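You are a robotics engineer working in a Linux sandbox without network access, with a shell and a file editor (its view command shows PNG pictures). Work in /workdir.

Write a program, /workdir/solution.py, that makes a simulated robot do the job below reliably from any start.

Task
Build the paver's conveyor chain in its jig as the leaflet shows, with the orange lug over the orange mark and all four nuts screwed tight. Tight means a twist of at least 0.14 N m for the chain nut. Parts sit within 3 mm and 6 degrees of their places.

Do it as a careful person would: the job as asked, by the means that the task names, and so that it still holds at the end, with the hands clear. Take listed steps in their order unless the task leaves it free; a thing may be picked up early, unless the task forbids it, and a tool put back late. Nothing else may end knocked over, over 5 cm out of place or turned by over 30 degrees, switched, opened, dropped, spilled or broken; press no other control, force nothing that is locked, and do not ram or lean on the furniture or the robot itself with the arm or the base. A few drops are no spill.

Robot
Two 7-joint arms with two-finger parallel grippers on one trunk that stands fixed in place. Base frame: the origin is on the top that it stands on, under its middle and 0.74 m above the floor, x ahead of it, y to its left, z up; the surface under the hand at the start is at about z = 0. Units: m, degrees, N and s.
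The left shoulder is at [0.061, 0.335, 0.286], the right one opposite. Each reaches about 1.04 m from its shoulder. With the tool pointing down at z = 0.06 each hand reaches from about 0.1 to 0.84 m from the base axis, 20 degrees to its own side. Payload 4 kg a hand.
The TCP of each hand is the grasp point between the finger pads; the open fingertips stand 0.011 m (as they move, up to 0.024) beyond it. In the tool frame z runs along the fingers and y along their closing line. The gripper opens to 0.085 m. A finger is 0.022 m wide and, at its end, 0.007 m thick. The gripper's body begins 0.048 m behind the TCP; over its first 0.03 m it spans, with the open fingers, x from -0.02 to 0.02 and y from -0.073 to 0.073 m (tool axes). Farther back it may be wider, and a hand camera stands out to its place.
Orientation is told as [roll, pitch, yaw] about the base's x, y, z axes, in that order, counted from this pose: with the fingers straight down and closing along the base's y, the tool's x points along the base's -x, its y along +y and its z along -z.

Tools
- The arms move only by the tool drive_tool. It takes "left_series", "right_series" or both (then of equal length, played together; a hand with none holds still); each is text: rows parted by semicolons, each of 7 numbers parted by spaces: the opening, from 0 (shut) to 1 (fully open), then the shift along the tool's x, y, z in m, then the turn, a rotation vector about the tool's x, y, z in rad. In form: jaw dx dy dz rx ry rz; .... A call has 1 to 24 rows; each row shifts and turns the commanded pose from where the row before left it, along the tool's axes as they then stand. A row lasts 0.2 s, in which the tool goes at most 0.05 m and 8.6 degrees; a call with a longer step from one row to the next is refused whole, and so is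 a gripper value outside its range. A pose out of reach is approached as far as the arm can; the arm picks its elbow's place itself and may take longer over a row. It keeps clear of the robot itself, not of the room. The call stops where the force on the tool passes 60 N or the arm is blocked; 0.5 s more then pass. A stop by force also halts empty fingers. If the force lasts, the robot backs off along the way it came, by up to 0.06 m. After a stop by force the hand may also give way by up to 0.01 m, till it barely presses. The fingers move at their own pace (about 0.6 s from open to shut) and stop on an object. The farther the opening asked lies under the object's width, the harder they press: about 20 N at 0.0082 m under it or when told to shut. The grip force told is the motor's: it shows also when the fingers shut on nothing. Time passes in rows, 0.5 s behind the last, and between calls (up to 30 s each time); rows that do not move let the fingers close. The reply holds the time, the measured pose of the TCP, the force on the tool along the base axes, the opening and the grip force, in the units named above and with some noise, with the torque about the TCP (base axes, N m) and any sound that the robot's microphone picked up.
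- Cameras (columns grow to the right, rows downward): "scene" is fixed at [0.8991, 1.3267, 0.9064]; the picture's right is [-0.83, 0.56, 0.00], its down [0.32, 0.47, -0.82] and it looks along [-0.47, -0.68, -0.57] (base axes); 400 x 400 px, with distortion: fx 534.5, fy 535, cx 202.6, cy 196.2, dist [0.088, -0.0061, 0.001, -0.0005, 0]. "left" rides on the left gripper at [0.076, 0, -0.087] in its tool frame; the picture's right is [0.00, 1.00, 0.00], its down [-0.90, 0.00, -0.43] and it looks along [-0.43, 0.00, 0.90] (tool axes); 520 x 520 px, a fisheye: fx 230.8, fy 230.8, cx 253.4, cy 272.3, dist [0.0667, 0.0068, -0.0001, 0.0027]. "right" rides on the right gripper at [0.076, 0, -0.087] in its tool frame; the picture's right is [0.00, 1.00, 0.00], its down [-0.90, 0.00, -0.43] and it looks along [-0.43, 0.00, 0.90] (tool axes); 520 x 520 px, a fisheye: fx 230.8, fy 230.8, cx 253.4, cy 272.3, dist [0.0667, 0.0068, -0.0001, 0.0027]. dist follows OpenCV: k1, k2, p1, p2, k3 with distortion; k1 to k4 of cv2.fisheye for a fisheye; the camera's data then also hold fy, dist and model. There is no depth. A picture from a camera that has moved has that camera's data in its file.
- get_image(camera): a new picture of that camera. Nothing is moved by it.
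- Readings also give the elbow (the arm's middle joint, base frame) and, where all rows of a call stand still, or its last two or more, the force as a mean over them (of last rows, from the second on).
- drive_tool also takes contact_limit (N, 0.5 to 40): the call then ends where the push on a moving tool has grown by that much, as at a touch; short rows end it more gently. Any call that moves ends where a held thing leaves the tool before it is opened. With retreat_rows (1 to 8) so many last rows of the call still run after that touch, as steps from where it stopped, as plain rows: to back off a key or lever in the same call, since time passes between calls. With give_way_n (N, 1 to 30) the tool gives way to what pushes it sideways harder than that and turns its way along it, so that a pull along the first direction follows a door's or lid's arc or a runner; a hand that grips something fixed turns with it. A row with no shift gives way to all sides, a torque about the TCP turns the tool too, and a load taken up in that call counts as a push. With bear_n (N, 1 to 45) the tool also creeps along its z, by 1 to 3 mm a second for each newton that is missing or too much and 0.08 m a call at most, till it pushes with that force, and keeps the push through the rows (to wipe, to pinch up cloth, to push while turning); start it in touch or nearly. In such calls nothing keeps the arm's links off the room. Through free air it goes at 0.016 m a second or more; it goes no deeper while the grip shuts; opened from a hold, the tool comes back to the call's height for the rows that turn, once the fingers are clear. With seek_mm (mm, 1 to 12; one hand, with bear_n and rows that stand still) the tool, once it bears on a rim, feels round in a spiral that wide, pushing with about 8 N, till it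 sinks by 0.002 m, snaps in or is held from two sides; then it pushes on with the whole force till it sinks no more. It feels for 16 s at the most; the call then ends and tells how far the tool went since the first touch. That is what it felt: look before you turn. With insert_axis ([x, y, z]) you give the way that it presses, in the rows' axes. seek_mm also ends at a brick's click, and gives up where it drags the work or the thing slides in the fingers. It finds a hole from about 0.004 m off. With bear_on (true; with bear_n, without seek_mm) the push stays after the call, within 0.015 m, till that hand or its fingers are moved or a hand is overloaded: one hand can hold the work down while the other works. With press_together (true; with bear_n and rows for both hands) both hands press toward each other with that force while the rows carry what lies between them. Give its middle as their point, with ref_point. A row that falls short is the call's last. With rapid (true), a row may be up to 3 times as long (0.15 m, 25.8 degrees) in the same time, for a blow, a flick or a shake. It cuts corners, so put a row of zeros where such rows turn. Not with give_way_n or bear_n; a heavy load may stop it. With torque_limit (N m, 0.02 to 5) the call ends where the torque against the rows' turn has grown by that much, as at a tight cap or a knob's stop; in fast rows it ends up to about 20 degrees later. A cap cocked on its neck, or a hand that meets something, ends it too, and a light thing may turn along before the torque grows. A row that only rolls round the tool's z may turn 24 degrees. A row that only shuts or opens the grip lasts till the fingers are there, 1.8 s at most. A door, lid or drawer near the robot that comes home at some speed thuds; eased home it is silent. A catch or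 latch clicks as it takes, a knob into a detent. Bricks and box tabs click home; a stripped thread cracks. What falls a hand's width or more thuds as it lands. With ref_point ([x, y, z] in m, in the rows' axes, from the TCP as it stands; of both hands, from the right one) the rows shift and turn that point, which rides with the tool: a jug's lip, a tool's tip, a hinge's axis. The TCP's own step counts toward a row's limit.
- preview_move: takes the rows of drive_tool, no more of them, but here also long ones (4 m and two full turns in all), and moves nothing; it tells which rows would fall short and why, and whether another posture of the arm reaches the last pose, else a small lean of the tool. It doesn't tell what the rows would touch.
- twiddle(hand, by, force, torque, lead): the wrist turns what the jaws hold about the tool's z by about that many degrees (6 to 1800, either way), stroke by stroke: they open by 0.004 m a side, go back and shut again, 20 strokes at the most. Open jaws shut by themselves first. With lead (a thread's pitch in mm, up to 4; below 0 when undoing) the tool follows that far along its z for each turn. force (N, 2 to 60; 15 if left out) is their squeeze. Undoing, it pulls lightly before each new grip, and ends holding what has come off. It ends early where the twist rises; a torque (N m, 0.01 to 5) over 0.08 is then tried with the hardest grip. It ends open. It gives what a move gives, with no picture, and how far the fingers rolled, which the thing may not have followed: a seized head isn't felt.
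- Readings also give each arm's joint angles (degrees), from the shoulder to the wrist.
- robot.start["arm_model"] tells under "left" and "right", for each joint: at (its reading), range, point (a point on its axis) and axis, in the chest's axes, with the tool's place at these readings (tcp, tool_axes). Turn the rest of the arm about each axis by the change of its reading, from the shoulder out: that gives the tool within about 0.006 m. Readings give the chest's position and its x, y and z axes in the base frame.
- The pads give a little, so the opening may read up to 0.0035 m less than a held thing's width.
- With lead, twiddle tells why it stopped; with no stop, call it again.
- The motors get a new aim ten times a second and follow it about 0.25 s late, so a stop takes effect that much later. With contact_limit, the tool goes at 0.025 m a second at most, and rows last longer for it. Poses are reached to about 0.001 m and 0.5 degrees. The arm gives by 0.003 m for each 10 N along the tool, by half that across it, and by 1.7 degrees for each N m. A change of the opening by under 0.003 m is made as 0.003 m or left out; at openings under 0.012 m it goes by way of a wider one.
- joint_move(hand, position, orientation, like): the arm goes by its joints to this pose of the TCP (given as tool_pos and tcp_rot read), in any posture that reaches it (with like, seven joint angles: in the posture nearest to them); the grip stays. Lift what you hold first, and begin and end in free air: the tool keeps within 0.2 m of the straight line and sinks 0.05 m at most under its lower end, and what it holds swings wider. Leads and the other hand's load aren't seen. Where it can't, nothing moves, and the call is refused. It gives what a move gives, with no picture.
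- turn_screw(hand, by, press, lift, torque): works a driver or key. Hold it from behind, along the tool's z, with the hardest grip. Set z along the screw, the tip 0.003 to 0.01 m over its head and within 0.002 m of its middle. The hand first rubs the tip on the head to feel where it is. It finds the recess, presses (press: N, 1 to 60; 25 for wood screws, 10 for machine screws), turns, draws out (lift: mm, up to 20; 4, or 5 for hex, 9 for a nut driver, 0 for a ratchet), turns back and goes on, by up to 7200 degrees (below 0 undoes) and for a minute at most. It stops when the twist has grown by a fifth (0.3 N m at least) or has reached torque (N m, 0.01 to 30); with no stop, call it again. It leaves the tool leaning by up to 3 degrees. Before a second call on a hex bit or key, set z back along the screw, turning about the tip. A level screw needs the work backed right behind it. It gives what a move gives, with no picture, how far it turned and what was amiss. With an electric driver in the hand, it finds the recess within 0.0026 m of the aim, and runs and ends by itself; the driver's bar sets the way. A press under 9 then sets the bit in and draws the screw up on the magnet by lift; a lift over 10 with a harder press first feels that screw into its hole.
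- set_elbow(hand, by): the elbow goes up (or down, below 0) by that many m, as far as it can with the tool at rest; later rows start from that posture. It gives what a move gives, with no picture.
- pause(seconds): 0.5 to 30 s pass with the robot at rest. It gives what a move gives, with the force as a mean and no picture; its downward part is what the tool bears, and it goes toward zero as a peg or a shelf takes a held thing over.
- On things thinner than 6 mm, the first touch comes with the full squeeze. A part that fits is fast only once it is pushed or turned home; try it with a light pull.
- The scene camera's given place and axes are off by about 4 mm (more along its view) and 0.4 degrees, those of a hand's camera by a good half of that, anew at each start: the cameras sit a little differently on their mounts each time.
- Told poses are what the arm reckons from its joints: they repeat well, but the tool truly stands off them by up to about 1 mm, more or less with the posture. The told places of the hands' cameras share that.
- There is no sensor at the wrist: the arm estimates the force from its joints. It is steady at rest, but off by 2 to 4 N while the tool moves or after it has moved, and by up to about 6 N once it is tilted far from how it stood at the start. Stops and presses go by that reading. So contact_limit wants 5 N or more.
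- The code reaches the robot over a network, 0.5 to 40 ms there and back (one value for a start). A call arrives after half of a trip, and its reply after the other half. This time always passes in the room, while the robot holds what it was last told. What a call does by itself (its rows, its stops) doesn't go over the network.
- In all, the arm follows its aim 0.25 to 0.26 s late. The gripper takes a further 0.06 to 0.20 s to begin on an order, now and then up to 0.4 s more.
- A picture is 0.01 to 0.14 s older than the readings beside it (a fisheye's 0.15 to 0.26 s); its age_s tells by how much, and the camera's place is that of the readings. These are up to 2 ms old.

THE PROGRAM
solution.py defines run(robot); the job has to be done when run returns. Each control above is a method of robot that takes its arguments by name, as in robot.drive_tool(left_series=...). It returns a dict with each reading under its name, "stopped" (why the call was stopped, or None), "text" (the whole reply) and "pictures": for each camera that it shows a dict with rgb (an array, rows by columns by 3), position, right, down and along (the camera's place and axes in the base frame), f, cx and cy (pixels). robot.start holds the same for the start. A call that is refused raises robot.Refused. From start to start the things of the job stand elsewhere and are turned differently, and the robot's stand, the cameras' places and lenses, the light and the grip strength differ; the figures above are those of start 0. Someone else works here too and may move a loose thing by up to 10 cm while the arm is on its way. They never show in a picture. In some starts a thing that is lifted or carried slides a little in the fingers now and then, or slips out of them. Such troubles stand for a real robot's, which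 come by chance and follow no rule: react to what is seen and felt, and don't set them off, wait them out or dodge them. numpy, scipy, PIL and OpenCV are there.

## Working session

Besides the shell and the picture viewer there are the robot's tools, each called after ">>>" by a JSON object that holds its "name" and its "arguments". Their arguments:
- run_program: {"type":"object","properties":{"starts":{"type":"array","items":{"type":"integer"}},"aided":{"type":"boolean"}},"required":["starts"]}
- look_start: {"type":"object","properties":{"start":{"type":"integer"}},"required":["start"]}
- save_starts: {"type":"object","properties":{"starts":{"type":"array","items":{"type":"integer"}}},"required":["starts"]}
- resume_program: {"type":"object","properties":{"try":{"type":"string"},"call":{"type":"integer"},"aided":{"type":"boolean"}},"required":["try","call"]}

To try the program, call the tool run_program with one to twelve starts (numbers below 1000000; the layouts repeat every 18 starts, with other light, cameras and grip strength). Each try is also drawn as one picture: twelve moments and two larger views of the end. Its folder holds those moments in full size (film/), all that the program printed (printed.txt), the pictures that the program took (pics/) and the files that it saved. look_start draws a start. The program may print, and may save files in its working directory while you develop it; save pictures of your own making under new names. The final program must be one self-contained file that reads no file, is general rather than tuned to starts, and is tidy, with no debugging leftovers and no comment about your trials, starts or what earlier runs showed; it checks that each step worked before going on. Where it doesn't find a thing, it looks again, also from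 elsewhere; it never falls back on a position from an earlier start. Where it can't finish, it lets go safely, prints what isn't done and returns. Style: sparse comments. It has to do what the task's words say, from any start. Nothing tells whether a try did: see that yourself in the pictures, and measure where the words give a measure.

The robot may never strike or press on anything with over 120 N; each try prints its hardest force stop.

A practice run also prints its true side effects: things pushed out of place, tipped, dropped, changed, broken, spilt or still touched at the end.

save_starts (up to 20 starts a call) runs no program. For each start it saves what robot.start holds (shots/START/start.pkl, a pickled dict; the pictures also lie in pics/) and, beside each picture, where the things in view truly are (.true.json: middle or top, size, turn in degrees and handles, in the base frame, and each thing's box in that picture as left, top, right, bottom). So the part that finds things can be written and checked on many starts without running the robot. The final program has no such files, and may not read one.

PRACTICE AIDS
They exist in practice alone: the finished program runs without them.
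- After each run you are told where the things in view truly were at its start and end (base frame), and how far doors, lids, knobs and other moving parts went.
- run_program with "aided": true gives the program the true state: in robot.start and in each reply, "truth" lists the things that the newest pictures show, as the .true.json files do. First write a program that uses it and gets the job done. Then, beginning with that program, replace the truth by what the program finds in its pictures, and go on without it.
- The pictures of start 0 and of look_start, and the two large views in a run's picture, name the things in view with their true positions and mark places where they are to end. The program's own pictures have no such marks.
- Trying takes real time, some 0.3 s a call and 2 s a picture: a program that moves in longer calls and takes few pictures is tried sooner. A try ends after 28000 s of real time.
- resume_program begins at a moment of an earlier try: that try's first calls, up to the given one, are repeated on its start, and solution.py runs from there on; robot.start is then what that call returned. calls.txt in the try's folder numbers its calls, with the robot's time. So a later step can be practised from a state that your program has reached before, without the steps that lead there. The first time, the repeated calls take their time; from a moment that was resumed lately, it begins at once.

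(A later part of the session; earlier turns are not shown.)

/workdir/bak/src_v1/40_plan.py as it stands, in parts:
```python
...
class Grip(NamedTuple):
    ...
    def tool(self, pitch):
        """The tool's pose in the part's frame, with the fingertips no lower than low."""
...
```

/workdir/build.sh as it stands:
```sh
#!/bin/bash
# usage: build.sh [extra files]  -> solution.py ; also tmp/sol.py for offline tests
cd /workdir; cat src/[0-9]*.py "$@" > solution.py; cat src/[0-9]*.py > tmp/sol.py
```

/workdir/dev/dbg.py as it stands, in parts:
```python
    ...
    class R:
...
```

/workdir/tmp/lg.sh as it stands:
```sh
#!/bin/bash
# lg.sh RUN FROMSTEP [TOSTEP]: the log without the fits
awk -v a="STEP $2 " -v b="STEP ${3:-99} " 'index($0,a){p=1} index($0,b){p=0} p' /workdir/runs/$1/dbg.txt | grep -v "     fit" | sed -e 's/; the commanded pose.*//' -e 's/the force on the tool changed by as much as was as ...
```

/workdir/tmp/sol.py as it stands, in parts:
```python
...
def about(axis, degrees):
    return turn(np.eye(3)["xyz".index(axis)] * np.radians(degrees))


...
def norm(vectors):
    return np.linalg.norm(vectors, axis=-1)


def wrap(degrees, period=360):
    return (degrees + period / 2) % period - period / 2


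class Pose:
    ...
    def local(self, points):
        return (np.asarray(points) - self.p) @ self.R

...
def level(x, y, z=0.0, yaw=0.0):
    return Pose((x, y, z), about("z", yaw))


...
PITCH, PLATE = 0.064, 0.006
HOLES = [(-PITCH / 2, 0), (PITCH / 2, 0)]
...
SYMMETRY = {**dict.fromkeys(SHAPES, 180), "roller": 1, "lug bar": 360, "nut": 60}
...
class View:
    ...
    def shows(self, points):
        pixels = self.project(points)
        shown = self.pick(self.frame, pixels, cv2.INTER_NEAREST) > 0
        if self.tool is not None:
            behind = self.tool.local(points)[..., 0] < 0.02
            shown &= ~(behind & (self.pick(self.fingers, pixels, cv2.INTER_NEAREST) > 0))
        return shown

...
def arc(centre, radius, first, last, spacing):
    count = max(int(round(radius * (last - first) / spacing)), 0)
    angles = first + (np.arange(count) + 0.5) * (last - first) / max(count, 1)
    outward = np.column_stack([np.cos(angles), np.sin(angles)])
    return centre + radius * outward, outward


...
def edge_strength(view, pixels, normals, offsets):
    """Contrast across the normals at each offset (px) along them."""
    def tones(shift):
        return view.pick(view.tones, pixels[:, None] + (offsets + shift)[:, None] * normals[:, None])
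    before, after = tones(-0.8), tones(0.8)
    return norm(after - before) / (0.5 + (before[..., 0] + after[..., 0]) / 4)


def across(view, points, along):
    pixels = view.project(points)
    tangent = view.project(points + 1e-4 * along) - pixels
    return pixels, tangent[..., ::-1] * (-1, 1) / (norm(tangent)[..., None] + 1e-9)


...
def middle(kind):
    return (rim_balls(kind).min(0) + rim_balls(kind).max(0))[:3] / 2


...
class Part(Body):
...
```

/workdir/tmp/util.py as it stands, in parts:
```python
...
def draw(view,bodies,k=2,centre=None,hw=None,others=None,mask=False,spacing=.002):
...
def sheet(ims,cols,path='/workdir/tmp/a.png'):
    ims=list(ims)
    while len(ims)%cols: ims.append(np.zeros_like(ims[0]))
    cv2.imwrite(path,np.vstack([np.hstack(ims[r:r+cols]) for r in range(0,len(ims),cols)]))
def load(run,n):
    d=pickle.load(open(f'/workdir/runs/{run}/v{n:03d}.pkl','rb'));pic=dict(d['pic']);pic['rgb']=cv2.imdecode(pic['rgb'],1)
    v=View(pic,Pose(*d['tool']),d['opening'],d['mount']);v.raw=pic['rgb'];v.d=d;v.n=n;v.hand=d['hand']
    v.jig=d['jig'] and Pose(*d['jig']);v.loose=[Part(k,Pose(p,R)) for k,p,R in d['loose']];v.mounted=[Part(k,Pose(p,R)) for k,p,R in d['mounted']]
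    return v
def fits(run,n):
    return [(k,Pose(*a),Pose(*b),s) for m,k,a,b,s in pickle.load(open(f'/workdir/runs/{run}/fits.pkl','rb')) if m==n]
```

```bash
cd /workdir; W=170 tmp/lg.sh 016_start50 3 4 | grep  "STEP\|TROUBLE\|STOP\|stray\|PUT\|plan\|FORCED\|DOUBT" | head -70; grep -h "END real" runs/016*/dbg.txt
```

```text
 456.3 STEP 3 bushed link 2 0.016 call 341
 456.3  plan left [183.18 436.57   0.  ] tilt 0 cost 4.9 pitch 40 pinch 0  STAGING
 473.4   FORCED DROP bushed link [188.7 431.1 116.3]
 473.4     drive 3 z 116.5 miss [-0.19 -0.14 -0.18] [-0.01 -0.11  0.23] F [-3.1 -1.6 -1.2] w 0.0 STOP dropped
 473.4   TROUBLE in fetch : lifting the bushed link was stopped (dropped)
 485.7    stray bushed link [188.7 431.1 116.3] [68, 69, 70] (array([181.58, 434.53,  -0.  ]), 'tilt 0', 'score 1.19')
 485.7  plan left [181.58 434.53  -0.  ] tilt 0 cost 4.9 pitch 40 pinch 0  STAGING
 514.4  PUT DOWN bushed link [349.24 456.48   0.  ]
 514.4  plan left [349.24 456.48   0.  ] tilt 0 cost 3.3 pitch 0 pinch 0  STAGING
 526.3   FORCED DROP bushed link [346.6 454.8 114.2]
 526.3     drive 3 z 114.3 miss [-0.44  0.02 -0.08] [ 0.   -0.01 -0.09] F [-2.4  1.2  0.4] w 0.0 STOP dropped
 526.3   TROUBLE in fetch : lifting the bushed link was stopped (dropped)
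 539.5    stray bushed link [346.6 454.8 114.2] [73, 74, 75] (array([346.58, 454.96,  -0.  ]), 'tilt 0', 'score 1.15')
 539.5  plan left [346.58 454.96  -0.  ] tilt 0 cost 3.3 pitch 0 pinch 0  STAGING
 564.6  PUT DOWN bushed link [349.24 456.48   0.  ]
 564.6  plan left [349.24 456.48   0.  ] tilt 0 cost 3.3 pitch 0 pinch 0  STAGING
 582.0  PUT DOWN bushed link [349.24 456.48   0.  ]
 582.0  plan left [349.24 456.48   0.  ] tilt 0 cost 3.3 pitch 0 pinch 0  STAGING
 592.9     drive 1 z 114.3 miss [-0.14 -0.08  0.02] [-0.09 -0.05 -0.14] F [-2.  -1.7  0.6] w 0.0 STOP stopped in row 1 (left hand): the held thing left the tool
 592.9   TROUBLE in travel : the left arm was stopped on its way: stopped in row 1 (left hand): the held thing left the tool
 606.1    stray bushed link [349.1 456.4 114.3] [79, 80, 81] (array([337.66, 481.89,  18.92]), 'tilt 104', 'score 0.99')
 606.1  plan left [337.66 481.89  18.92] tilt 104 cost 7.5 pitch 60 pinch 1  STAGING
 631.8     drive 19 z 141.3 miss [-4.45  2.19 -2.76] [-5.62  4.07  6.61] F [-2.6 -0.2  1.3] w 0.0 STOP stopped in row 18 (left hand): the held thing left the tool
 631.8   TROUBLE in travel : the left arm was stopped on its way: stopped in row 18 (left hand): the held thing left the tool
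 644.0    stray bushed link [361.2 486.2 138.5] [83, 84, 85] (array([296.19, 451.84,  18.92]), 'tilt 104', 'score 1.00')
 644.0  plan left [484.7  259.52  25.22] tilt 101 cost 8.3 pitch 70 pinch 1  STAGING
 666.9   FORCED DROP bushed link [461.3 302.5 132.8]
 666.9     drive 3 z 132.9 miss [-0.28  0.29 -0.15] [0.22 0.05 0.1 ] F [-2.5 -0.3  0.5] w 0.0 STOP dropped
 666.9   TROUBLE in fetch : lifting the bushed link was stopped (dropped)
 680.6    stray bushed link [461.3 302.5 132.8] [87, 88, 89] (array([482.27, 260.63,  24.85]), 'tilt 102', 'score 1.11')
 680.6  plan left [296.19 451.84  18.92] tilt 104 cost 8.7 pitch 50 pinch 1  STAGING
 712.0  PUT DOWN bushed link [349.24 456.48   0.  ]
 712.0  plan left [349.24 456.48   0.  ] tilt 0 cost 3.4 pitch 0 pinch 0  STAGING
 716.9   TROUBLE in fetch : the bushed link has moved
 716.9  plan left [343.48 453.36   0.  ] tilt 0 cost 3.4 pitch 0 pinch 0  STAGING
 736.9  PUT DOWN bushed link [349.24 456.48   0.  ]
 736.9  plan left [349.24 456.48   0.  ] tilt 0 cost 3.3 pitch 0 pinch 0  STAGING
 755.7  PUT DOWN bushed link [349.24 456.48   0.  ]
 755.7  plan left [349.24 456.48   0.  ] tilt 0 cost 3.3 pitch 0 pinch 0  STAGING
 773.0  PUT DOWN bushed link [349.24 456.48   0.  ]
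 773.0  plan left [349.24 456.48   0.  ] tilt 0 cost 3.3 pitch 0 pinch 0  STAGING
 790.2  PUT DOWN bushed link [349.24 456.48   0.  ]
 790.2  plan left [349.24 456.48   0.  ] tilt 0 cost 3.3 pitch 0 pinch 0  STAGING
 807.5  PUT DOWN bushed link [349.24 456.48   0.  ]
 807.5  plan left [349.24 456.48   0.  ] tilt 0 cost 3.3 pitch 0 pinch 0  STAGING
 824.7  PUT DOWN bushed link [349.24 456.48   0.  ]
 824.7  plan left [349.24 456.48   0.  ] tilt 0 cost 3.3 pitch 0 pinch 0  STAGING
 841.5  PUT DOWN bushed link [349.24 456.48   0.  ]
 841.5  plan left [349.24 456.48   0.  ] tilt 0 cost 3.3 pitch 0 pinch 0  STAGING
 850.6     drive 3 z 114.7 miss [-0.02 -0.22  0.51] [ 0.1   0.05 -0.06] F [-2.9  0.7 -0.5] w 0.0 STOP stopped in row 3 (left hand): the held thing left the tool
 850.6   TROUBLE in fetch : lifting the bushed link was stopped (stopped in row 3 (left hand): the held thing left the tool
 864.0    stray bushed link [349.1 456.2 115.2] [100, 101, 102] (array([367.89, 415.  ,  -0.  ]), 'tilt 0', 'score 1.18')
 864.0  plan left [367.89 415.    -0.  ] tilt 0 cost 3.3 pitch 0 pinch 0  STAGING
 888.4  PUT DOWN bushed link [349.24 456.48   0.  ]
 888.4   TROUBLE in step : the bushed link would not go on
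1309.9 END real 1548
 903.2 END real 1002
1393.0 END real 1571
1040.9 END real 1170
 930.2 END real 1059
 891.3 END real 931
```

```bash
cd /workdir && for r in 45 46 47 48 49; do echo "== $r"; W=170 tmp/lg.sh 016_start$r 0 20 | grep  "TROUBLE\|STOP\|DRAG\|DOUBT\|None$\|STAG" | grep -v "dropped\|drive 8 z 9" | head -24; done
```

```text
== 45
 331.3   TROUBLE in fetch : the roller is not in the fingers
 915.9  plan right [ 44.31 100.28  13.  ] tilt 0 cost 5.1 pitch 0 pinch 2  STAGING
 961.0     drive 9 z 73.9 miss [0.12 1.66 9.71] [ 0.2  -0.   -0.03] F [-0.6  2.2  0.2] w 58.0 STOP stopped in row 8 (left hand): touch
 961.9     drive 1 z 73.9 miss [-0.1  -0.2   9.51] [-0.14 -0.   -0.2 ] F [-0.7  0.4  0.1] w 58.0 STOP stopped in row 1 (left hand): touch
 964.4   DOUBT lug bar 1
 975.4   DOUBT lug bar 3
 975.4   TROUBLE in confirm : the lug bar is not seen in its place
1086.3   TROUBLE in mount : the nut does not go on
1160.5   TROUBLE in mount : the nut does not go on
1189.5  plan left [292.68 254.3   -0.  ] tilt 0 cost 5.2 pitch 10 pinch 1  STAGING
1217.6  plan right [256.16 238.66   9.5 ] tilt 90 cost 1.8 pitch 0 pinch 2 DRAG [0.03 0.02 0.  ] 
1235.7     drive 10 z 38.8 miss [-0.89 -0.67  4.02] [0.   0.   0.02] F [ 0.4 -0.5  0. ] w 0.0 STOP stopped in row 10 (right hand): touch
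1238.0     drive 9 z 42.8 miss [ 1.5   0.69 -8.2 ] [ 0.09 -0.05  0.  ] F [0.8 0.6 3.4] w 0.0 STOP it fell short
== 46
 668.9  plan right [ 43.07 101.56  13.  ] tilt 0 cost 5.0 pitch 0 pinch 2  STAGING
 696.9  plan right [ 44.24 101.71  13.  ] tilt 0 cost 5.0 pitch 0 pinch 2  STAGING
 730.7  plan right [ 44.56 100.19  13.  ] tilt 0 cost 5.0 pitch 0 pinch 2  STAGING
 764.4  plan right [61.83 97.14 13.  ] tilt 0 cost 4.3 pitch 10 pinch 0  STAGING
== 47
 359.3   TROUBLE in fetch : the bushed link has moved
 402.4  plan left [307.26 272.6    4.17] tilt 15 cost 5.0 pitch 20 pinch 1  STAGING
 710.9  plan left [353.97  -5.89   4.95] tilt 25 cost 4.3 pitch 10 pinch 0  STAGING
 928.8  plan left [317.08 268.39   4.3 ] tilt 18 cost 3.4 pitch 0 pinch 2 DRAG [0.03 0.03 0.  ] 
 936.6     drive 10 z 33.4 miss [-0.11  0.25  6.57] [ 0.1  -0.03  0.17] F [ 1.1  0.5 -0.2] w 0.0 STOP stopped in row 8 (left hand): touch
 952.4  plan left [344.11 295.83   4.38] tilt 18 cost 2.7 pitch 0 pinch 2 DRAG [0.01 0.04 0.  ] 
 966.3     drive 10 z 33.5 miss [ 0.77 -0.58  6.69] [ 0.   -0.28  0.09] F [ 1.1 -0.6 -0.6] w 0.0 STOP stopped in row 7 (left hand): touch
 968.6     drive 9 z 40.2 miss [  1.02  -0.76 -10.5 ] [-0.14 -0.   -0.1 ] F [-0.3 -5.4 10.8] w 0.0 STOP it fell short
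 981.1  plan left [347.54 321.01  -0.  ] tilt 0 cost 0.8 pitch 0 pinch 2 DRAG [-0.01  0.04  0.  ] 
 995.4     drive 10 z 26.3 miss [ 0.06 -0.11  3.32] [0.03 0.1  0.  ] F [-0.7 -1.5 -0.1] w 0.0 STOP stopped in row 10 (left hand): touch
1121.6  plan right [ 46.24 100.05  13.  ] tilt 0 cost 5.5 pitch 0 pinch 2  STAGING
1311.9    stray nut [325.1 219.1 115.3] [163, 164, 165] None
1326.9  plan left [372.17 267.39  57.29] tilt 0 cost 5.3 pitch 20 pinch 0  STAGING
== 48
 158.0  plan left [501.41 391.35   7.66] tilt 10 cost 4.4 pitch 0 pinch 0  STAGING
 231.6  plan left [501.34 391.89   7.22] tilt 9 cost 4.4 pitch 0 pinch 0  STAGING
 722.5  plan right [ 44.34 102.13  13.  ] tilt 0 cost 5.1 pitch 0 pinch 2  STAGING
 775.7  plan left [426.25 181.21   3.48] tilt 14 cost 1.4 pitch 0 pinch 3 DRAG [ 0.03 -0.02  0.  ] 
 790.8     drive 10 z 34.3 miss [-0.17  0.66  4.45] [-0.06  0.28 -0.15] F [-0.3 -0.4  2.4] w 0.0 STOP stopped in row 10 (left hand): touch
 793.1     drive 9 z 38.7 miss [-0.13  0.24 -8.7 ] [-0.02 -0.22 -0.  ] F [-4.3  3.3 12.1] w 0.0 STOP it fell short
 809.0  plan left [444.61 170.49  -0.  ] tilt 0 cost 4.6 pitch 0 pinch 2  STAGING
 945.4  plan left [269.21 388.51  -0.  ] tilt 0 cost 3.7 pitch 10 pinch 0  STAGING
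1000.8  plan left [293.41 282.93  -0.  ] tilt 0 cost 5.0 pitch 10 pinch 1  STAGING
== 49
 161.7  plan left [523.86 521.99  18.83] tilt 102 cost 6.9 pitch 80 pinch 0  STAGING
 260.8   TROUBLE in fetch : the bushed link has moved
 555.5   TROUBLE in fetch : there is no way to the roller
 695.5  plan right [ 44.45 101.11  13.  ] tilt 0 cost 5.0 pitch 0 pinch 2  STAGING
 723.8  plan right [ 46.66 100.39  13.  ] tilt 0 cost 5.0 pitch 0 pinch 2  STAGING
```

```bash
cd /workdir && W=170 tmp/lg.sh 016_start45 15 19 | grep -v "NO WAY\|preview\|drive [23] z" | head -100
```

```text
 915.9 STEP 15 lug bar 1 0.054 call 666
 915.9  plan right [ 44.31 100.28  13.  ] tilt 0 cost 5.1 pitch 0 pinch 2  STAGING
 920.5   look 127 right [ 19.2 125.6 111.3] w 50.8 call 670
 924.5     drive 5 z 37.5 miss [-0.18 -0.52  0.1 ] [ 0.   -0.14  0.19] F [ 0.3  1.4 -0.9] w 50.8 
 926.1     jaws 0 w 36.0 29.9 F [ 0.9 -0.2 -0.3]
 934.5     drive 6 z 24.2 miss [-0.23  0.21  0.7 ] [0.   0.   0.01] F [ 2.3  1.2 -0.6] w 36.0 
 935.4     jaws 0.05 w 50.4 0.1 F [2.3 1.2 1. ]
 936.5  PUT DOWN lug bar [194.85 -67.28   0.  ]
 936.5  plan left [194.85 -67.28   0.  ] tilt 0 cost 0.9 pitch 0 pinch 0  
 945.5   look 128 left [183.8 -67.4 104.6] w 72.4 call 684
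 950.2     drive 6 z 20.7 miss [ 0.54  0.53 -0.8 ] [ 0.   -0.1   0.21] F [-0.3 -0.2  0.7] w 72.4 
 951.6     jaws 0 w 58.0 30.2 F [-0.5  0.2  0.9]
 956.7   look 129 left [398.2 319.7 113.5] w 58.0 call 691
 956.7    held [-0.25  1.09  0.88] [-0.06 -0.24  0.12]
 961.0     drive 9 z 73.9 miss [0.12 1.66 9.71] [ 0.2  -0.   -0.03] F [-0.6  2.2  0.2] w 58.0 STOP stopped in row 8 (left hand): touch
 961.9     drive 1 z 73.9 miss [-0.1  -0.2   9.51] [-0.14 -0.   -0.2 ] F [-0.7  0.4  0.1] w 58.0 STOP stopped in row 1 (left hand): touch
 962.8     jaws 0.072 w 72.4 0.0 F [0.1 0.2 0.3]
 964.4   look 130 left [388.3 267.  104.6] w 72.4 call 698
 964.4   DOUBT lug bar 1
 964.4  inspect
 967.2   look 131 left [396.1 258.3 149.8] w 85.3 call 702
 971.3   look 132 left [396.8 258.  149.9] w 85.3 call 706
 975.4   look 133 left [396.4 258.3 149.5] w 85.3 call 710
 975.4   DOUBT lug bar 3
 975.4   TROUBLE in confirm : the lug bar is not seen in its place
 975.4  HUNT lug bar [388.4 267.2  83.4]
 981.3   look 134 left [388.8 267.3 149.5] w 85.3 call 714
 985.4   look 135 left [388.5 266.9 150. ] w 85.3 call 718
 989.5   look 136 left [388.6 267.1 149.8] w 85.3 call 722
 989.5    stray lug bar [388.4 267.2  83.4] [134, 135, 136] (array([394.53, 259.41,  62.35]), 'tilt 10', 'score 0.81')
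 989.5  plan left [394.53 259.41  62.35] tilt 10 cost 0.5 pitch 0 pinch 0  
1003.1   look 137 left [389.1 270.  107.6] w 72.4 call 726
1005.5     drive 4 z 82.6 miss [-0.2  -0.42 -0.17] [ 0.01  0.09 -0.34] F [0.3 0.3 1.9] w 72.4 
1007.1     jaws 0 w 58.0 30.1 F [-0.4  0.4  1.3]
1010.7   look 138 left [375.8 213.7 114.4] w 58.0 call 733
1010.7    held [-0.17  0.79  1.44] [-0.16  1.27 -0.63]
1015.3     drive 9 z 73.6 miss [-0.24  0.15  0.21] [-0.02  0.37 -0.23] F [-2.   0.1 -0.2] w 58.0 
1016.4     jaws 0.072 w 72.4 0.1 F [ 0.3 -0.4  0.6]
1018.0   look 139 left [387.7 267.1 105.8] w 72.4 call 739
1018.0 STEP 16 nut 1.5 0.06 call 739
1018.0  plan left [605.78 398.69  -0.  ] tilt 0 cost 0.9 pitch 0 pinch 0  
1021.2   look 140 left [606.4 399.2 113.7] w 33.2 call 743
1025.8     drive 6 z 26.3 miss [-0.22  0.31  0.58] [ 0.   -0.    0.06] F [ 0.1 -0.4 -0.4] w 33.2 
1027.0     jaws 0 w 18.8 29.9 F [-0.1 -0.4 -0.5]
1033.0   look 141 left [372.1 252.5 117.1] w 18.8 call 750
1033.0    held [ 1.26  0.71 -0.48] [-0.    0.    2.39]
1036.7     drive 8 z 93.3 miss [-0.25  0.45  3.34] [0.  0.1 0. ] F [ 0.5 -0.9  1.8] w 18.8 STOP stopped in row 8 (left hand): touch
1037.6     jaws 0.033 w 33.2 0.1 F [ 0.4 -0.7  1.8]
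1038.5 STEP 17 nut 0.5 0.06 call 754
1038.5  plan left [509.89 469.01  -0.  ] tilt 0 cost 0.9 pitch 0 pinch 0  
1042.2   look 142 left [510.1 469.  113. ] w 33.2 call 758
1046.9     drive 6 z 26.3 miss [-0.7   0.12 -0.32] [0.1  0.1  0.02] F [1.5 0.3 2.2] w 33.2 
1048.0     jaws 0 w 18.8 30.2 F [1.6 0.4 2.4]
1052.3   look 143 left [319.7 219.3 116.3] w 18.8 call 765
1052.3    held [-3.32  0.22  0.33] [0.1  0.11 1.84]
1055.9     drive 8 z 92.5 miss [0.31 0.67 6.18] [ 0.12  0.06 -0.  ] F [-0.1  0.   1. ] w 18.8 STOP stopped in row 7 (left hand): touch
1058.8   look 144 left [334.6 279.  115.5] w 18.8 call 772
1058.8    held [-3.34 -0.03  0.33] [0.1  0.11 1.26]
1062.4     drive 8 z 92.4 miss [-0.08  0.15  5.77] [-0.25 -0.14 -0.  ] F [ 0.9 -0.9  1.5] w 18.8 STOP stopped in row 7 (left hand): touch
1071.8     drive 6 z 25.5 miss [-0.43 -0.41  0.7 ] [0.18 0.09 0.06] F [0.2 0.8 1.4] w 18.8 
1072.7     jaws 0.033 w 33.2 0.1 F [0.2 0.7 1.6]
1074.5  PUT DOWN nut [519.98 454.86   0.  ]
1074.5  inspect
1078.1   look 145 left [372.9 237.2 150.7] w 85.3 call 784
1082.2   look 146 left [373.1 236.3 150.7] w 85.3 call 788
1086.3   look 147 left [373.2 236.6 150.5] w 85.3 call 792
1086.3   TROUBLE in mount : the nut does not go on
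1086.3  plan left [519.98 454.86   0.  ] tilt 0 cost 1.4 pitch 0 pinch 0  
1098.2   look 148 left [520.2 454.7 114.6] w 33.6 call 797
1102.7     drive 6 z 26.3 miss [ 0.03 -0.34  0.98] [-0.01  0.22 -0.04] F [0.3 0.7 1.2] w 33.6 
1103.8     jaws 0 w 18.8 29.7 F [0.3 0.8 1.4]
1108.5   look 149 left [319.4 248.1 118.7] w 18.8 call 804
1108.5    held [ 0.54  0.54 -1.18] [0.1  0.2  0.63]
1112.6     drive 8 z 94.7 miss [-0.09  1.13  2.51] [0.21 0.07 0.1 ] F [-0.5  3.2  1.2] w 18.8 STOP stopped in row 8 (left hand): touch
1113.5     jaws 0.033 w 33.2 0.1 F [-0.6  0.8  0. ]
1114.4 STEP 18 nut -0.5 0.06 call 808
1114.4  plan left [330.04 498.12  -0.  ] tilt 0 cost 0.9 pitch 0 pinch 0  
1118.2   look 150 left [330.6 497.8 113.1] w 33.2 call 812
1122.8     drive 6 z 26.3 miss [ 0.11 -0.71 -0.62] [-0.2  -0.1   0.09] F [-0.5  0.   1.7] w 33.2 
1123.9     jaws 0 w 18.8 30.1 F [-0.6  0.   1.7]
1128.5   look 151 left [272.4 189.5 115.5] w 18.8 call 819
1128.5    held [-0.06 -0.24  0.63] [-0.2   0.1   1.34]
1132.0     drive 8 z 92.0 miss [-0.78  0.    5.74] [ 0.13 -0.19 -0.  ] F [-0.8  2.2  0.9] w 18.8 STOP stopped in row 6 (left hand): touch
1134.8   look 152 left [304.7 240.7 115.8] w 18.8 call 826
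1134.8    held [0.56 0.56 0.62] [-0.21  0.09 -0.54]
1138.4     drive 8 z 92.3 miss [-0.34  0.4   5.54] [-0.21  0.02 -0.1 ] F [-0.3  0.5  2.1] w 18.8 STOP stopped in row 7 (left hand): touch
1147.1     drive 6 z 25.3 miss [ 0.86 -0.15  1.22] [ 0.33 -0.14 -0.04] F [ 0.3 -0.5 -0.1] w 18.8 
1148.0     jaws 0.033 w 33.2 0.0 F [0.3 0.1 0.9]
1149.1  PUT DOWN nut [378.25 482.78   0.  ]
1149.1  inspect
1152.3   look 153 left [328.3 191.6 150.9] w 85.3 call 838
1156.4   look 154 left [328.  191.6 150.1] w 85.3 call 842
1160.5   look 155 left [328.1 191.4 150.3] w 85.3 call 846
1160.5   TROUBLE in mount : the nut does not go on
1160.5  plan left [378.25 482.78   0.  ] tilt 0 cost 1.4 pitch 0 pinch 0  
1173.5   look 156 left [378.8 482.3 114.2] w 32.3 call 851
1178.2     drive 6 z 26.3 miss [ 0.56 -0.59  0.78] [ 0.12  0.19 -0.38] F [-1.1 -0.1  2. ] w 32.3 
1179.3     jaws 0 w 18.8 29.7 F [-0.9 -0.2  1.8]
1183.7   look 157 left [282.2 161.5 118.2] w 18.8 call 858
1183.7    held [ 1.14  0.28 -0.78] [0.2 0.1 0.2]
```

```bash
cd /workdir/tmp && ../build.sh && cat > tr.py <<'E'
from util import *
import glob
NAME={'pin link':'pin link','bushed link':'bushed link','roller':'chain roller','inner bar':'inner side bar','outer bar':'outer side bar','lug bar':'slat lug bar','nut':'chain nut'}
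def true(v,part,lim=.012):
    c=part.pose(middle(part.kind));T=[t for t in v.d['truth'] or [] if t['name']==NAME[part.kind] and norm(np.array(t['centre'])-c)<lim]
    if not T:return None
    t=min(T,key=lambda t:norm(np.array(t['centre'])-c));y=part.pose.yaw+wrap(t['yaw']-part.pose.yaw,SYMMETRY[part.kind]);R=about('z',y)
    return Pose(np.array(t['centre'])-R@middle(part.kind),R)
E
cat > t1.py <<'E'
from tr import *
run='016_start45'
for n in(129,141,142,143,144,149,150,151,152,157):
    v=load(run,n);print(n,v.tool.p*1e3,[(t['name'],t['centre'],t['yaw'],t['tilt']) for t in v.d['truth'] if t['name'] in('chain nut','slat lug bar','pin link') and norm(np.array(t['centre'])[:2]-v.tool.p[:2])<.09])
    for k,a,b,s in fits(run,n):
        if k[-3:] in('nut','bar','ink') and s>.5 and 'bush' not in k and 'inner' not in k:print('     ',k,b.p*1e3,round(b.yaw,1),round(s,2))
E
python t1.py | cut -c1-260 | head -70
```

```text
129 [398.2 319.7 113.5] [('pin link', [0.395, 0.261, 0.042], 45.0, 0), ('slat lug bar', [0.398, 0.321, 0.097], -133.0, 0)]
      lug bar [405.23 312.76  93.66] 46.5 0.62
      lug bar [405.1  312.66  93.76] 46.5 0.61
      lug bar [405.25 312.75  93.87] 46.5 0.64
      lug bar [405.48 313.27  93.31] 46.9 0.53
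      lug bar [405.14 312.7   93.69] 46.5 0.61
      lug bar [405.27 312.77  93.67] 46.5 0.63
      lug bar [404.77 312.39  93.88] 46.4 0.59
      lug bar [405.12 312.68  93.75] 46.5 0.62
      lug bar [404.96 312.55  93.85] 46.4 0.61
      lug bar [404.77 312.4   93.84] 46.4 0.6
      lug bar [404.94 312.54  93.75] 46.4 0.61
141 [372.1 252.5 117.1] [('pin link', [0.395, 0.261, 0.042], 45.0, 0), ('slat lug bar', [0.388, 0.268, 0.057], -135.0, 0)]
      nut [370.84 251.79  90.3 ] -177.7 0.73
      pin link [394.26 259.02  10.46] 45.2 0.54
      lug bar [394.71 259.35  54.46] 44.9 0.7
142 [510.1 469.  113. ] []
      nut [509.63 468.96  -0.  ] -178.7 0.59
      Bnut [506.5  469.08  -0.  ] -179.5 0.63
143 [319.7 219.3 116.3] [('pin link', [0.306, 0.171, 0.042], 45.0, 0), ('pin link', [0.395, 0.261, 0.042], 45.0, 0), ('slat lug bar', [0.388, 0.269, 0.057], -135.0, 0)]
      nut [322.76 218.1   90.3 ] 166.7 0.68
      pin link [304.98 169.79  10.52] 44.7 0.51
      outer bar [305.74 170.57  54.52] -135.3 0.62
      lug bar [395.85 259.79  54.52] 45.1 0.63
144 [334.6 279.  115.5] [('pin link', [0.395, 0.261, 0.042], 45.0, 0), ('slat lug bar', [0.388, 0.269, 0.057], -135.0, 0)]
      nut [337.72 278.08  89.49] 164.3 0.6
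      pin link [395.16 259.81  10.43] 45.3 0.7
      pin link [304.83 169.94  10.43] 44.7 0.55
      outer bar [305.49 170.57  54.43] -135.2 0.51
      lug bar [395.42 259.72  54.43] 45.1 0.71
149 [319.4 248.1 118.7] [('pin link', [0.306, 0.171, 0.042], 45.0, 0), ('pin link', [0.396, 0.261, 0.042], 45.0, 0), ('slat lug bar', [0.388, 0.268, 0.057], -135.0, 0)]
      nut [318.57 248.24  91.2 ] 135.3 0.55
      pin link [394.87 259.05  11.18] 45.1 0.59
      pin link [305.27 168.87  11.18] 46.2 0.62
      outer bar [304.76 169.78  55.18] -134.8 0.64
      lug bar [395.25 258.82  55.18] 44.6 0.65
150 [330.6 497.8 113.1] []
      nut [329.19 498.01  -0.  ] -127.1 0.69
151 [272.4 189.5 115.5] [('pin link', [0.306, 0.171, 0.042], 45.0, 0)]
      nut [272.58 189.61  89.8 ] 150.9 0.54
      pin link [395.31 259.61  10.27] 45.2 0.54
      pin link [306.02 169.11  10.27] 46.2 0.64
      outer bar [305.45 169.69  54.27] -134.7 0.59
      lug bar [395.47 259.51  54.27] 44.8 0.64
152 [304.7 240.7 115.8] [('pin link', [0.305, 0.17, 0.042], 45.0, 0), ('slat lug bar', [0.388, 0.268, 0.057], -135.0, 0)]
      nut [303.72 240.43  90.1 ] 148.0 0.58
      pin link [394.74 259.14  10.56] 45.2 0.76
      pin link [305.55 168.43  10.56] 46.2 0.57
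      outer bar [305.08 168.84  54.56] -134.6 0.65
      lug bar [395.15 258.92  54.56] 44.9 0.56
157 [282.2 161.5 118.2] [('pin link', [0.305, 0.17, 0.042], 45.0, 0)]
      nut [281.02 161.13  91.1 ] -179.9 0.76
      pin link [395.93 258.64  10.67] 44.9 0.53
      pin link [304.61 168.81  10.67] 45.0 0.51
      outer bar [304.77 169.13  54.67] -135.9 0.59
      lug bar [395.13 258.71  54.67] 45.1 0.54
```

```bash
cd /workdir/tmp && cat > t2.py <<'E'
from tr import *
ims=[]
for run,n,u in(('016_start45',145,-.5),('016_start45',146,-.5),('016_start45',147,-.5),('016_start45',151,-.5),('016_start45',152,-.5),('016_start45',143,.5)):
    v=load(run,n);c=v.jig((u*PITCH,0,.068))
    ims.append(draw(v,[],8,c,22))
for run,n in(('016_start45',142),('016_start45',140),('016_start45',150)):
    v=load(run,n);f=[f for f in fits(run,n) if 'nut' in f[0]];f=min(f[::-1],key=lambda f:round(norm((f[1].p-v.tool.p)[:2]),2))
    ims.append(draw(v,[Part('nut',f[2])],8,f[2].p+(0,0,.005),22,spacing=.003))
sheet(ims,3)
E
python t2.py
```

```text
(no output)
```

View /workdir/tmp/a.png

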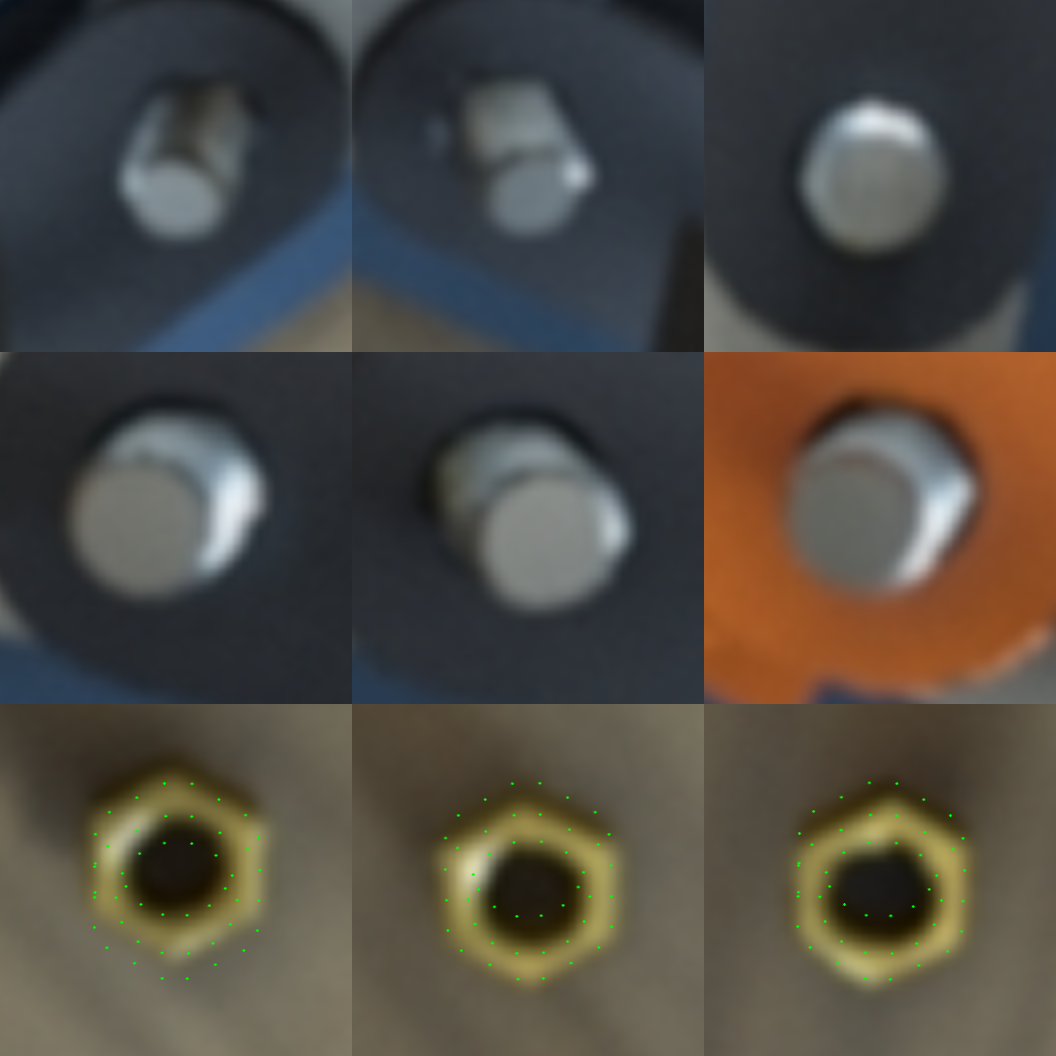

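```bash
cd /workdir/tmp && cat > t3.py <<'E'
from tr import *
def ring(v,c,r,z,sh,R=None):
    f,o=arc((0,0),r,0,2*np.pi,r/8);P=np.column_stack([f+c[:2],np.full(len(f),z)]);A=np.column_stack([-o[:,1],o[:,0],0*o[:,0]])
    px,n=across(v,P+sh[:,None],A);return np.sqrt(edge_strength(v,px.reshape(-1,2),n.reshape(-1,2),np.zeros(1))).reshape(len(sh),-1).mean(1)
st=np.arange(-.002,.0021,.00025);SH=np.array([(x,y,0) for x in st for y in st])
out={}
for run in('016_start45','016_start46','016_start47','016_start48','016_start49'):
    for f in sorted(glob.glob(f'/workdir/runs/{run}/v*.pkl')):
        d=pickle.load(open(f,'rb'));k=len(d['mounted'])
        if k not in(2,5,16,17,18,19) or d['tool'][0][2]>.135:continue
        v=load(run,int(f[-7:-4]))
        for m in v.mounted:
            for h in HOLES:
                c=m.pose((*h,0))
                if norm((v.camera.p-c)[:2])>.06 or not v.shows(np.array([c*(1,1,0)+(0,0,.06)]))[0]:continue
                if m.kind=='pin link' and (k<6 or v.jig.local(c)[0]<(17.9-k)*PITCH):
                    out.setdefault('pin',[]).append([ring(v,c,r,c[2]+.064,SH).max() for r in np.arange(.004,.0063,.00025)])
                if m.kind=='bushed link' and k==5:
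                    out.setdefault('bush',[]).append([ring(v,c,r,c[2]+.038,SH[norm(SH)<.0012]).max() for r in np.arange(.006,.0106,.00025)])
np.set_printoptions(precision=3)
for k,a in out.items():print(k,len(a),np.mean(a,0))
E
python t3.py
```

```text
pin 43 [0.441 0.479 0.537 0.581 0.598 0.607 0.606 0.591 0.591 0.606]
bush 5 [0.775 0.784 0.764 0.723 0.684 0.633 0.596 0.588 0.575 0.561 0.536 0.511 0.484 0.485 0.478 0.455 0.447 0.447 0.427]
```

```bash
cd /workdir/tmp && cat > t4.py <<'E'
from tr import *
import re
# errors of the link estimates (as stored at each view), relative to the jig, against truth
for run in sys.argv[1:]:
    fs=sorted(glob.glob(f'/workdir/runs/{run}/v*.pkl'));last=None
    print(run,{t['name'] for t in load(run,10).d['truth']}-set(NAME.values()))
    class V:pass
    seen={}
    for f in fs:
        d=pickle.load(open(f,'rb'))
        if not d['mounted']:continue
        v=V();v.d=d;jig=Pose(*d['jig']);row=[]
        for i,(k,p,R) in enumerate(d['mounted'][:5]):
            m=Part(k,Pose(p,R));t=true(v,m)
            if t:seen[i]=t
            t=seen.get(i)
            if t:row+=[jig.local(m.pose((*h,0)))[:2]-level(.3506,.2158,0,45).local(t((*h,0)))[:2] for h in sorted(HOLES,key=lambda h:jig.local(m.pose((*h,0)))[0])]
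        k=len(d['mounted'])
        if k!=last:print(k,f[-7:-4],' '.join('%4.1f,%4.1f%s'%(*(r*1e3),' |'*(i%2)) for i,r in enumerate(row)))
        last=k
E
python t4.py 016_start45 016_start46 016_start47
```

```text
016_start45 set()
1 025 -0.4,-0.0 -0.4, 0.3 |
2 031 -0.4,-0.0 -0.4, 0.3 | -0.9,-0.8 -0.9,-0.3 |
3 041 -0.7,-0.8 -0.6,-0.5 | -1.2,-1.0 -1.2,-1.2 | -1.3,-0.1 -1.3,-0.4 |
4 047 -0.2,-3.3 -0.2,-1.0 | -1.2,-1.0 -1.2,-1.2 | -1.3,-0.1 -1.3,-0.4 | -0.2,-0.9 -0.2,-0.6 |
5 053 -0.2,-3.3 -0.2,-1.0 | -0.9,-0.3 -0.9,-0.3 | -0.6,-0.8 -0.6,-1.1 | -0.2,-0.9 -0.2,-0.6 | -0.9,-0.5 -0.9,-0.3 |
6 068 -0.2,-3.3 -0.2,-0.9 | -0.9,-0.3 -0.9,-0.3 | -0.6,-0.8 -0.6,-1.1 | -0.1,-0.9 -0.1,-0.5 | -0.9,-0.5 -0.9,-0.3 |
7 079 -0.2,-3.3 -0.2,-0.9 | -0.9,-0.3 -0.9,-0.3 | -0.5,-0.6 -0.5,-0.8 | -0.1,-0.9 -0.1,-0.7 | -0.9,-0.5 -0.9,-0.3 |
8 082 -0.3,-3.5 -0.3,-1.2 | -0.9,-0.3 -0.9,-0.3 | -0.7,-0.4 -0.7, 0.4 | -0.4,-0.8 -0.4,-0.6 | -0.9,-0.5 -0.9,-0.3 |
9 085 -0.2,-3.6 -0.2,-1.4 | -0.9,-0.2 -0.9,-0.2 | -0.6, 0.1 -0.5,-0.5 | -0.4,-0.8 -0.4,-0.6 | -0.8,-0.4 -0.8,-0.2 |
10 092 -0.2,-3.6 -0.2,-1.4 | -0.8,-0.2 -0.8,-0.2 | -0.6,-0.0 -0.6,-0.6 | -0.4,-0.8 -0.4,-0.6 | -0.6,-0.4 -0.6,-0.1 |
11 095 -0.2,-3.6 -0.2,-1.4 | -0.7,-0.3 -0.7,-0.3 | -0.6,-0.0 -0.6,-0.6 | -0.4,-0.8 -0.4,-0.6 | -0.7,-0.5 -0.7,-0.4 |
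12 098 -0.2,-3.4 -0.2,-1.2 | -0.7,-0.3 -0.7,-0.3 | -0.6,-0.0 -0.6,-0.6 |  0.0,-1.0  0.0,-0.6 | -0.7,-0.5 -0.7,-0.4 |
13 117 -0.1,-2.9 -0.1,-1.8 | -0.7,-0.4 -0.7,-0.4 | -0.2,-0.7 -0.2,-0.1 |  0.0,-1.0  0.0,-0.6 | -0.7,-0.5 -0.7,-0.4 |
14 120 -0.1,-2.9 -0.1,-1.8 | -0.7,-0.4 -0.7,-0.5 | -0.2,-0.7 -0.2,-0.1 |  0.0,-1.0  0.0,-0.6 | -0.7,-0.6 -0.7,-0.4 |
15 127 -0.1,-2.9 -0.1,-1.8 | -0.4,-0.4 -0.4,-0.5 | -0.3,-0.6 -0.3,-0.0 |  0.0,-1.0  0.0,-0.6 | -0.7,-0.6 -0.7,-0.4 |
16 140  0.6,-1.6  0.6,-0.9 | -0.4,-0.4 -0.4,-0.5 | -1.4,-0.9 -1.4,-0.7 | -0.2,-0.1 -0.2,-0.1 | -0.7,-0.6 -0.7,-0.4 |
17 142  0.6,-1.8  0.6,-1.1 | -0.4,-0.4 -0.4,-0.5 | -1.4,-0.7 -1.4,-0.5 | -0.9,-0.8 -0.9,-0.9 | -0.7,-0.6 -0.7,-0.4 |
18 150  1.4,-0.7  1.4,-0.2 |  0.2,-2.4  0.1,-0.8 |  0.3,-1.1  0.3,-0.8 | -2.8, 0.6 -2.8,-1.0 | -0.7,-0.6 -0.7,-0.4 |
19 158  1.9,-1.3  1.9,-1.2 |  1.1,-0.9  1.1,-0.7 |  0.4,-0.5  0.4,-0.5 | -2.8, 0.6 -2.8,-1.0 | -0.5,-0.5 -0.5,-0.5 |
016_start46 set()
1 025 -0.4,-0.5 -0.4,-0.4 |
2 035 -0.4,-0.5 -0.4,-0.4 | -0.9,-0.2 -0.9,-0.3 |
3 041 -0.0,-0.1 -0.0,-0.3 | -0.7, 0.1 -0.7,-0.1 |  0.1,-0.8  0.1,-0.5 |
4 047 -0.7, 0.0 -0.7,-0.3 | -0.7, 0.1 -0.7,-0.1 |  0.1,-0.8  0.1,-0.5 |  0.2,-1.1  0.2,-0.6 |
5 053 -0.7, 0.0 -0.7,-0.3 |  0.5,-0.5  0.5,-0.6 |  0.1,-0.8  0.1,-0.5 |  0.2,-1.1  0.2,-0.6 |  0.0,-0.1  0.0, 0.2 |
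6 056 -0.7, 0.0 -0.7,-0.3 |  0.5,-0.5  0.5,-0.6 |  0.1,-0.8  0.1,-0.5 |  0.2,-1.0  0.2,-0.6 |  0.0,-0.1  0.0, 0.2 |
7 063 -0.5,-0.1 -0.5,-0.4 |  0.5,-0.5  0.5,-0.6 |  0.0,-0.8  0.0,-0.4 |  0.2,-0.6  0.2,-1.3 |  0.0,-0.1  0.0, 0.2 |
8 070 -0.1,-0.0 -0.1,-0.3 |  0.4,-0.6  0.4,-0.6 | -0.2,-0.6 -0.2,-0.4 |  0.2,-0.8  0.2,-1.4 |  0.0,-0.1  0.0, 0.2 |
9 073  0.0, 0.0  0.0,-0.2 |  0.2,-0.6  0.2,-0.6 | -0.1,-0.6 -0.1,-0.6 |  0.2,-0.8  0.2,-1.4 |  0.1,-0.1  0.1, 0.1 |
10 076  0.0, 0.0  0.0,-0.2 |  0.4,-0.5  0.4,-0.4 | -0.1,-0.7 -0.1,-0.6 |  0.2,-0.8  0.2,-1.4 | -0.7,-0.9 -0.7,-0.7 |
11 083  0.0, 0.0  0.0,-0.2 |  0.2,-0.5  0.2,-0.5 | -0.1,-0.7 -0.1,-0.6 |  0.2,-0.8  0.2,-1.4 |  0.1,-0.5  0.1,-0.3 |
12 086 -0.1,-0.0 -0.1,-0.4 |  0.2,-0.5  0.2,-0.5 | -0.1,-0.7 -0.1,-0.6 |  0.4,-0.6  0.4,-1.2 |  0.1,-0.5  0.1,-0.3 |
13 089 -0.2,-0.1 -0.2,-0.4 |  0.2,-0.5  0.2,-0.5 | -0.1,-0.4 -0.1,-0.4 |  0.4,-0.6  0.4,-1.2 |  0.1,-0.5  0.1,-0.3 |
14 092 -0.2,-0.1 -0.2,-0.4 |  0.2,-0.4  0.2,-0.4 | -0.1,-0.4 -0.1,-0.4 |  0.4,-0.6  0.4,-1.2 |  0.1,-0.6  0.1,-0.5 |
15 095 -0.2,-0.1 -0.2,-0.4 |  0.3,-0.6  0.3,-0.6 | -0.3,-0.5 -0.3,-0.5 |  0.4,-0.6  0.4,-1.2 |  0.1,-0.6  0.1,-0.5 |
16 111  0.5,-0.8  0.5,-1.1 |  0.3,-0.6  0.3,-0.6 | -0.2,-0.6 -0.2,-0.5 |  0.4,-0.3  0.4,-0.8 |  0.1,-0.6  0.1,-0.5 |
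17 113 -0.2, 0.0 -0.2,-0.3 |  0.3,-0.6  0.3,-0.6 | -0.2,-0.5 -0.2,-0.4 |  0.4,-0.4  0.4,-0.9 |  0.1,-0.6  0.1,-0.5 |
18 115 -0.2, 0.0 -0.2,-0.3 |  0.3,-0.5  0.3,-0.5 | -0.2,-0.5 -0.2,-0.4 |  1.1, 0.3  1.1,-0.3 |  0.1,-0.6  0.1,-0.5 |
19 117 -0.2, 0.0 -0.2,-0.2 | -0.4, 0.2 -0.4, 0.2 | -0.2,-0.5 -0.2,-0.3 |  1.1, 0.3  1.1,-0.3 | -0.7,-0.5 -0.7,-1.6 |
016_start47 set()
1 025  0.4,-0.4  0.3,-1.0 |
2 031  0.4,-0.4  0.3,-1.0 | -0.8,-0.6 -0.8,-0.4 |
3 037  0.5,-0.3  0.5,-0.8 | -0.6,-0.7 -0.6,-0.2 |  0.2,-0.9  0.2,-0.8 |
4 055 -0.1,-1.2 -0.1,-0.4 | -0.6,-0.7 -0.6,-0.2 |  0.2,-0.9  0.2,-0.8 | -0.1,-0.9 -0.1,-1.2 |
5 078 -0.1,-1.2 -0.1,-0.4 | -0.4,-0.5 -0.4,-0.4 |  0.2,-1.4  0.2,-0.3 | -0.1,-0.9 -0.1,-1.2 | -0.6,-0.6 -0.6,-0.5 |
6 081 -0.1,-1.1 -0.1,-0.4 | -0.4,-0.5 -0.4,-0.4 |  0.2,-1.4  0.2,-0.3 | -0.0,-0.8  0.0,-1.1 | -0.6,-0.6 -0.6,-0.5 |
7 084  0.0,-1.3  0.1,-0.6 | -0.4,-0.5 -0.4,-0.4 |  0.3,-1.4  0.3,-0.7 |  0.1,-1.1  0.1,-0.5 | -0.6,-0.6 -0.6,-0.5 |
8 091  0.3,-1.1  0.3,-0.5 | -0.4,-0.6 -0.4,-0.5 | -0.5, 0.1 -0.5,-0.4 |  0.0,-1.0  0.0,-0.5 | -0.6,-0.6 -0.6,-0.5 |
9 094  0.3,-1.0  0.3,-0.5 | -0.5,-0.7 -0.5,-0.6 | -0.2, 0.1 -0.2,-0.3 |  0.0,-1.0  0.0,-0.5 | -0.3,-0.5 -0.3,-0.4 |
10 097  0.3,-1.0  0.3,-0.5 | -0.2,-0.5 -0.2,-0.4 | -0.1, 0.0 -0.1,-0.3 |  0.0,-1.0  0.0,-0.5 | -0.5,-0.5 -0.5,-0.3 |
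11 105  0.3,-1.0  0.3,-0.5 | -0.1,-0.6 -0.1,-0.5 | -0.1, 0.0 -0.1,-0.3 |  0.0,-1.0  0.0,-0.5 |  0.3,-1.1  0.3,-0.9 |
12 112 -0.4, 0.2 -0.4,-0.5 | -0.1,-0.6 -0.1,-0.5 | -0.1,-0.5 -0.1, 0.3 | -0.1,-1.0 -0.1,-0.4 |  0.3,-1.1  0.3,-0.9 |
13 123 -0.4,-0.1 -0.4,-0.7 | -0.2,-0.6 -0.2,-0.5 | -0.1,-0.0 -0.1,-0.5 | -0.1,-1.0 -0.1,-0.4 |  0.3,-1.1  0.3,-0.9 |
14 143 -0.4,-0.1 -0.4,-0.7 | -0.1,-0.5 -0.1,-0.4 | -0.1,-0.0 -0.1,-0.5 | -0.1,-1.0 -0.1,-0.4 |  0.1,-0.9  0.1,-0.8 |
15 146 -0.4,-0.1 -0.4,-0.7 | -0.2,-0.6 -0.2,-0.6 | -0.1,-0.1 -0.1,-0.5 | -0.1,-1.0 -0.1,-0.4 |  0.3,-0.9  0.3,-0.9 |
16 150 -0.3,-0.1 -0.3,-0.5 | -0.2,-0.6 -0.2,-0.6 | -0.1, 0.2 -0.1,-0.2 | -0.1,-0.8 -0.1,-0.4 |  0.3,-0.9  0.3,-0.9 |
17 156  0.4,-0.8  0.4,-1.3 | -0.2,-0.6 -0.2,-0.6 | -0.2, 0.2 -0.2,-0.2 | -0.1,-0.8 -0.1,-0.4 |  0.3,-0.9  0.3,-0.9 |
18 162  0.4,-0.7  0.4,-1.2 | -0.2,-0.7 -0.2,-0.6 | -0.1, 0.1 -0.1,-0.2 | -0.1,-0.8 -0.1,-0.4 |  0.3,-0.9  0.3,-0.9 |
19 172  0.4,-0.6  0.4,-1.0 | -0.3,-0.6 -0.3,-0.6 | -0.1, 0.1 -0.1,-0.3 | -0.1,-0.8 -0.1,-0.4 | -0.4, 0.0 -0.4, 0.0 |
```

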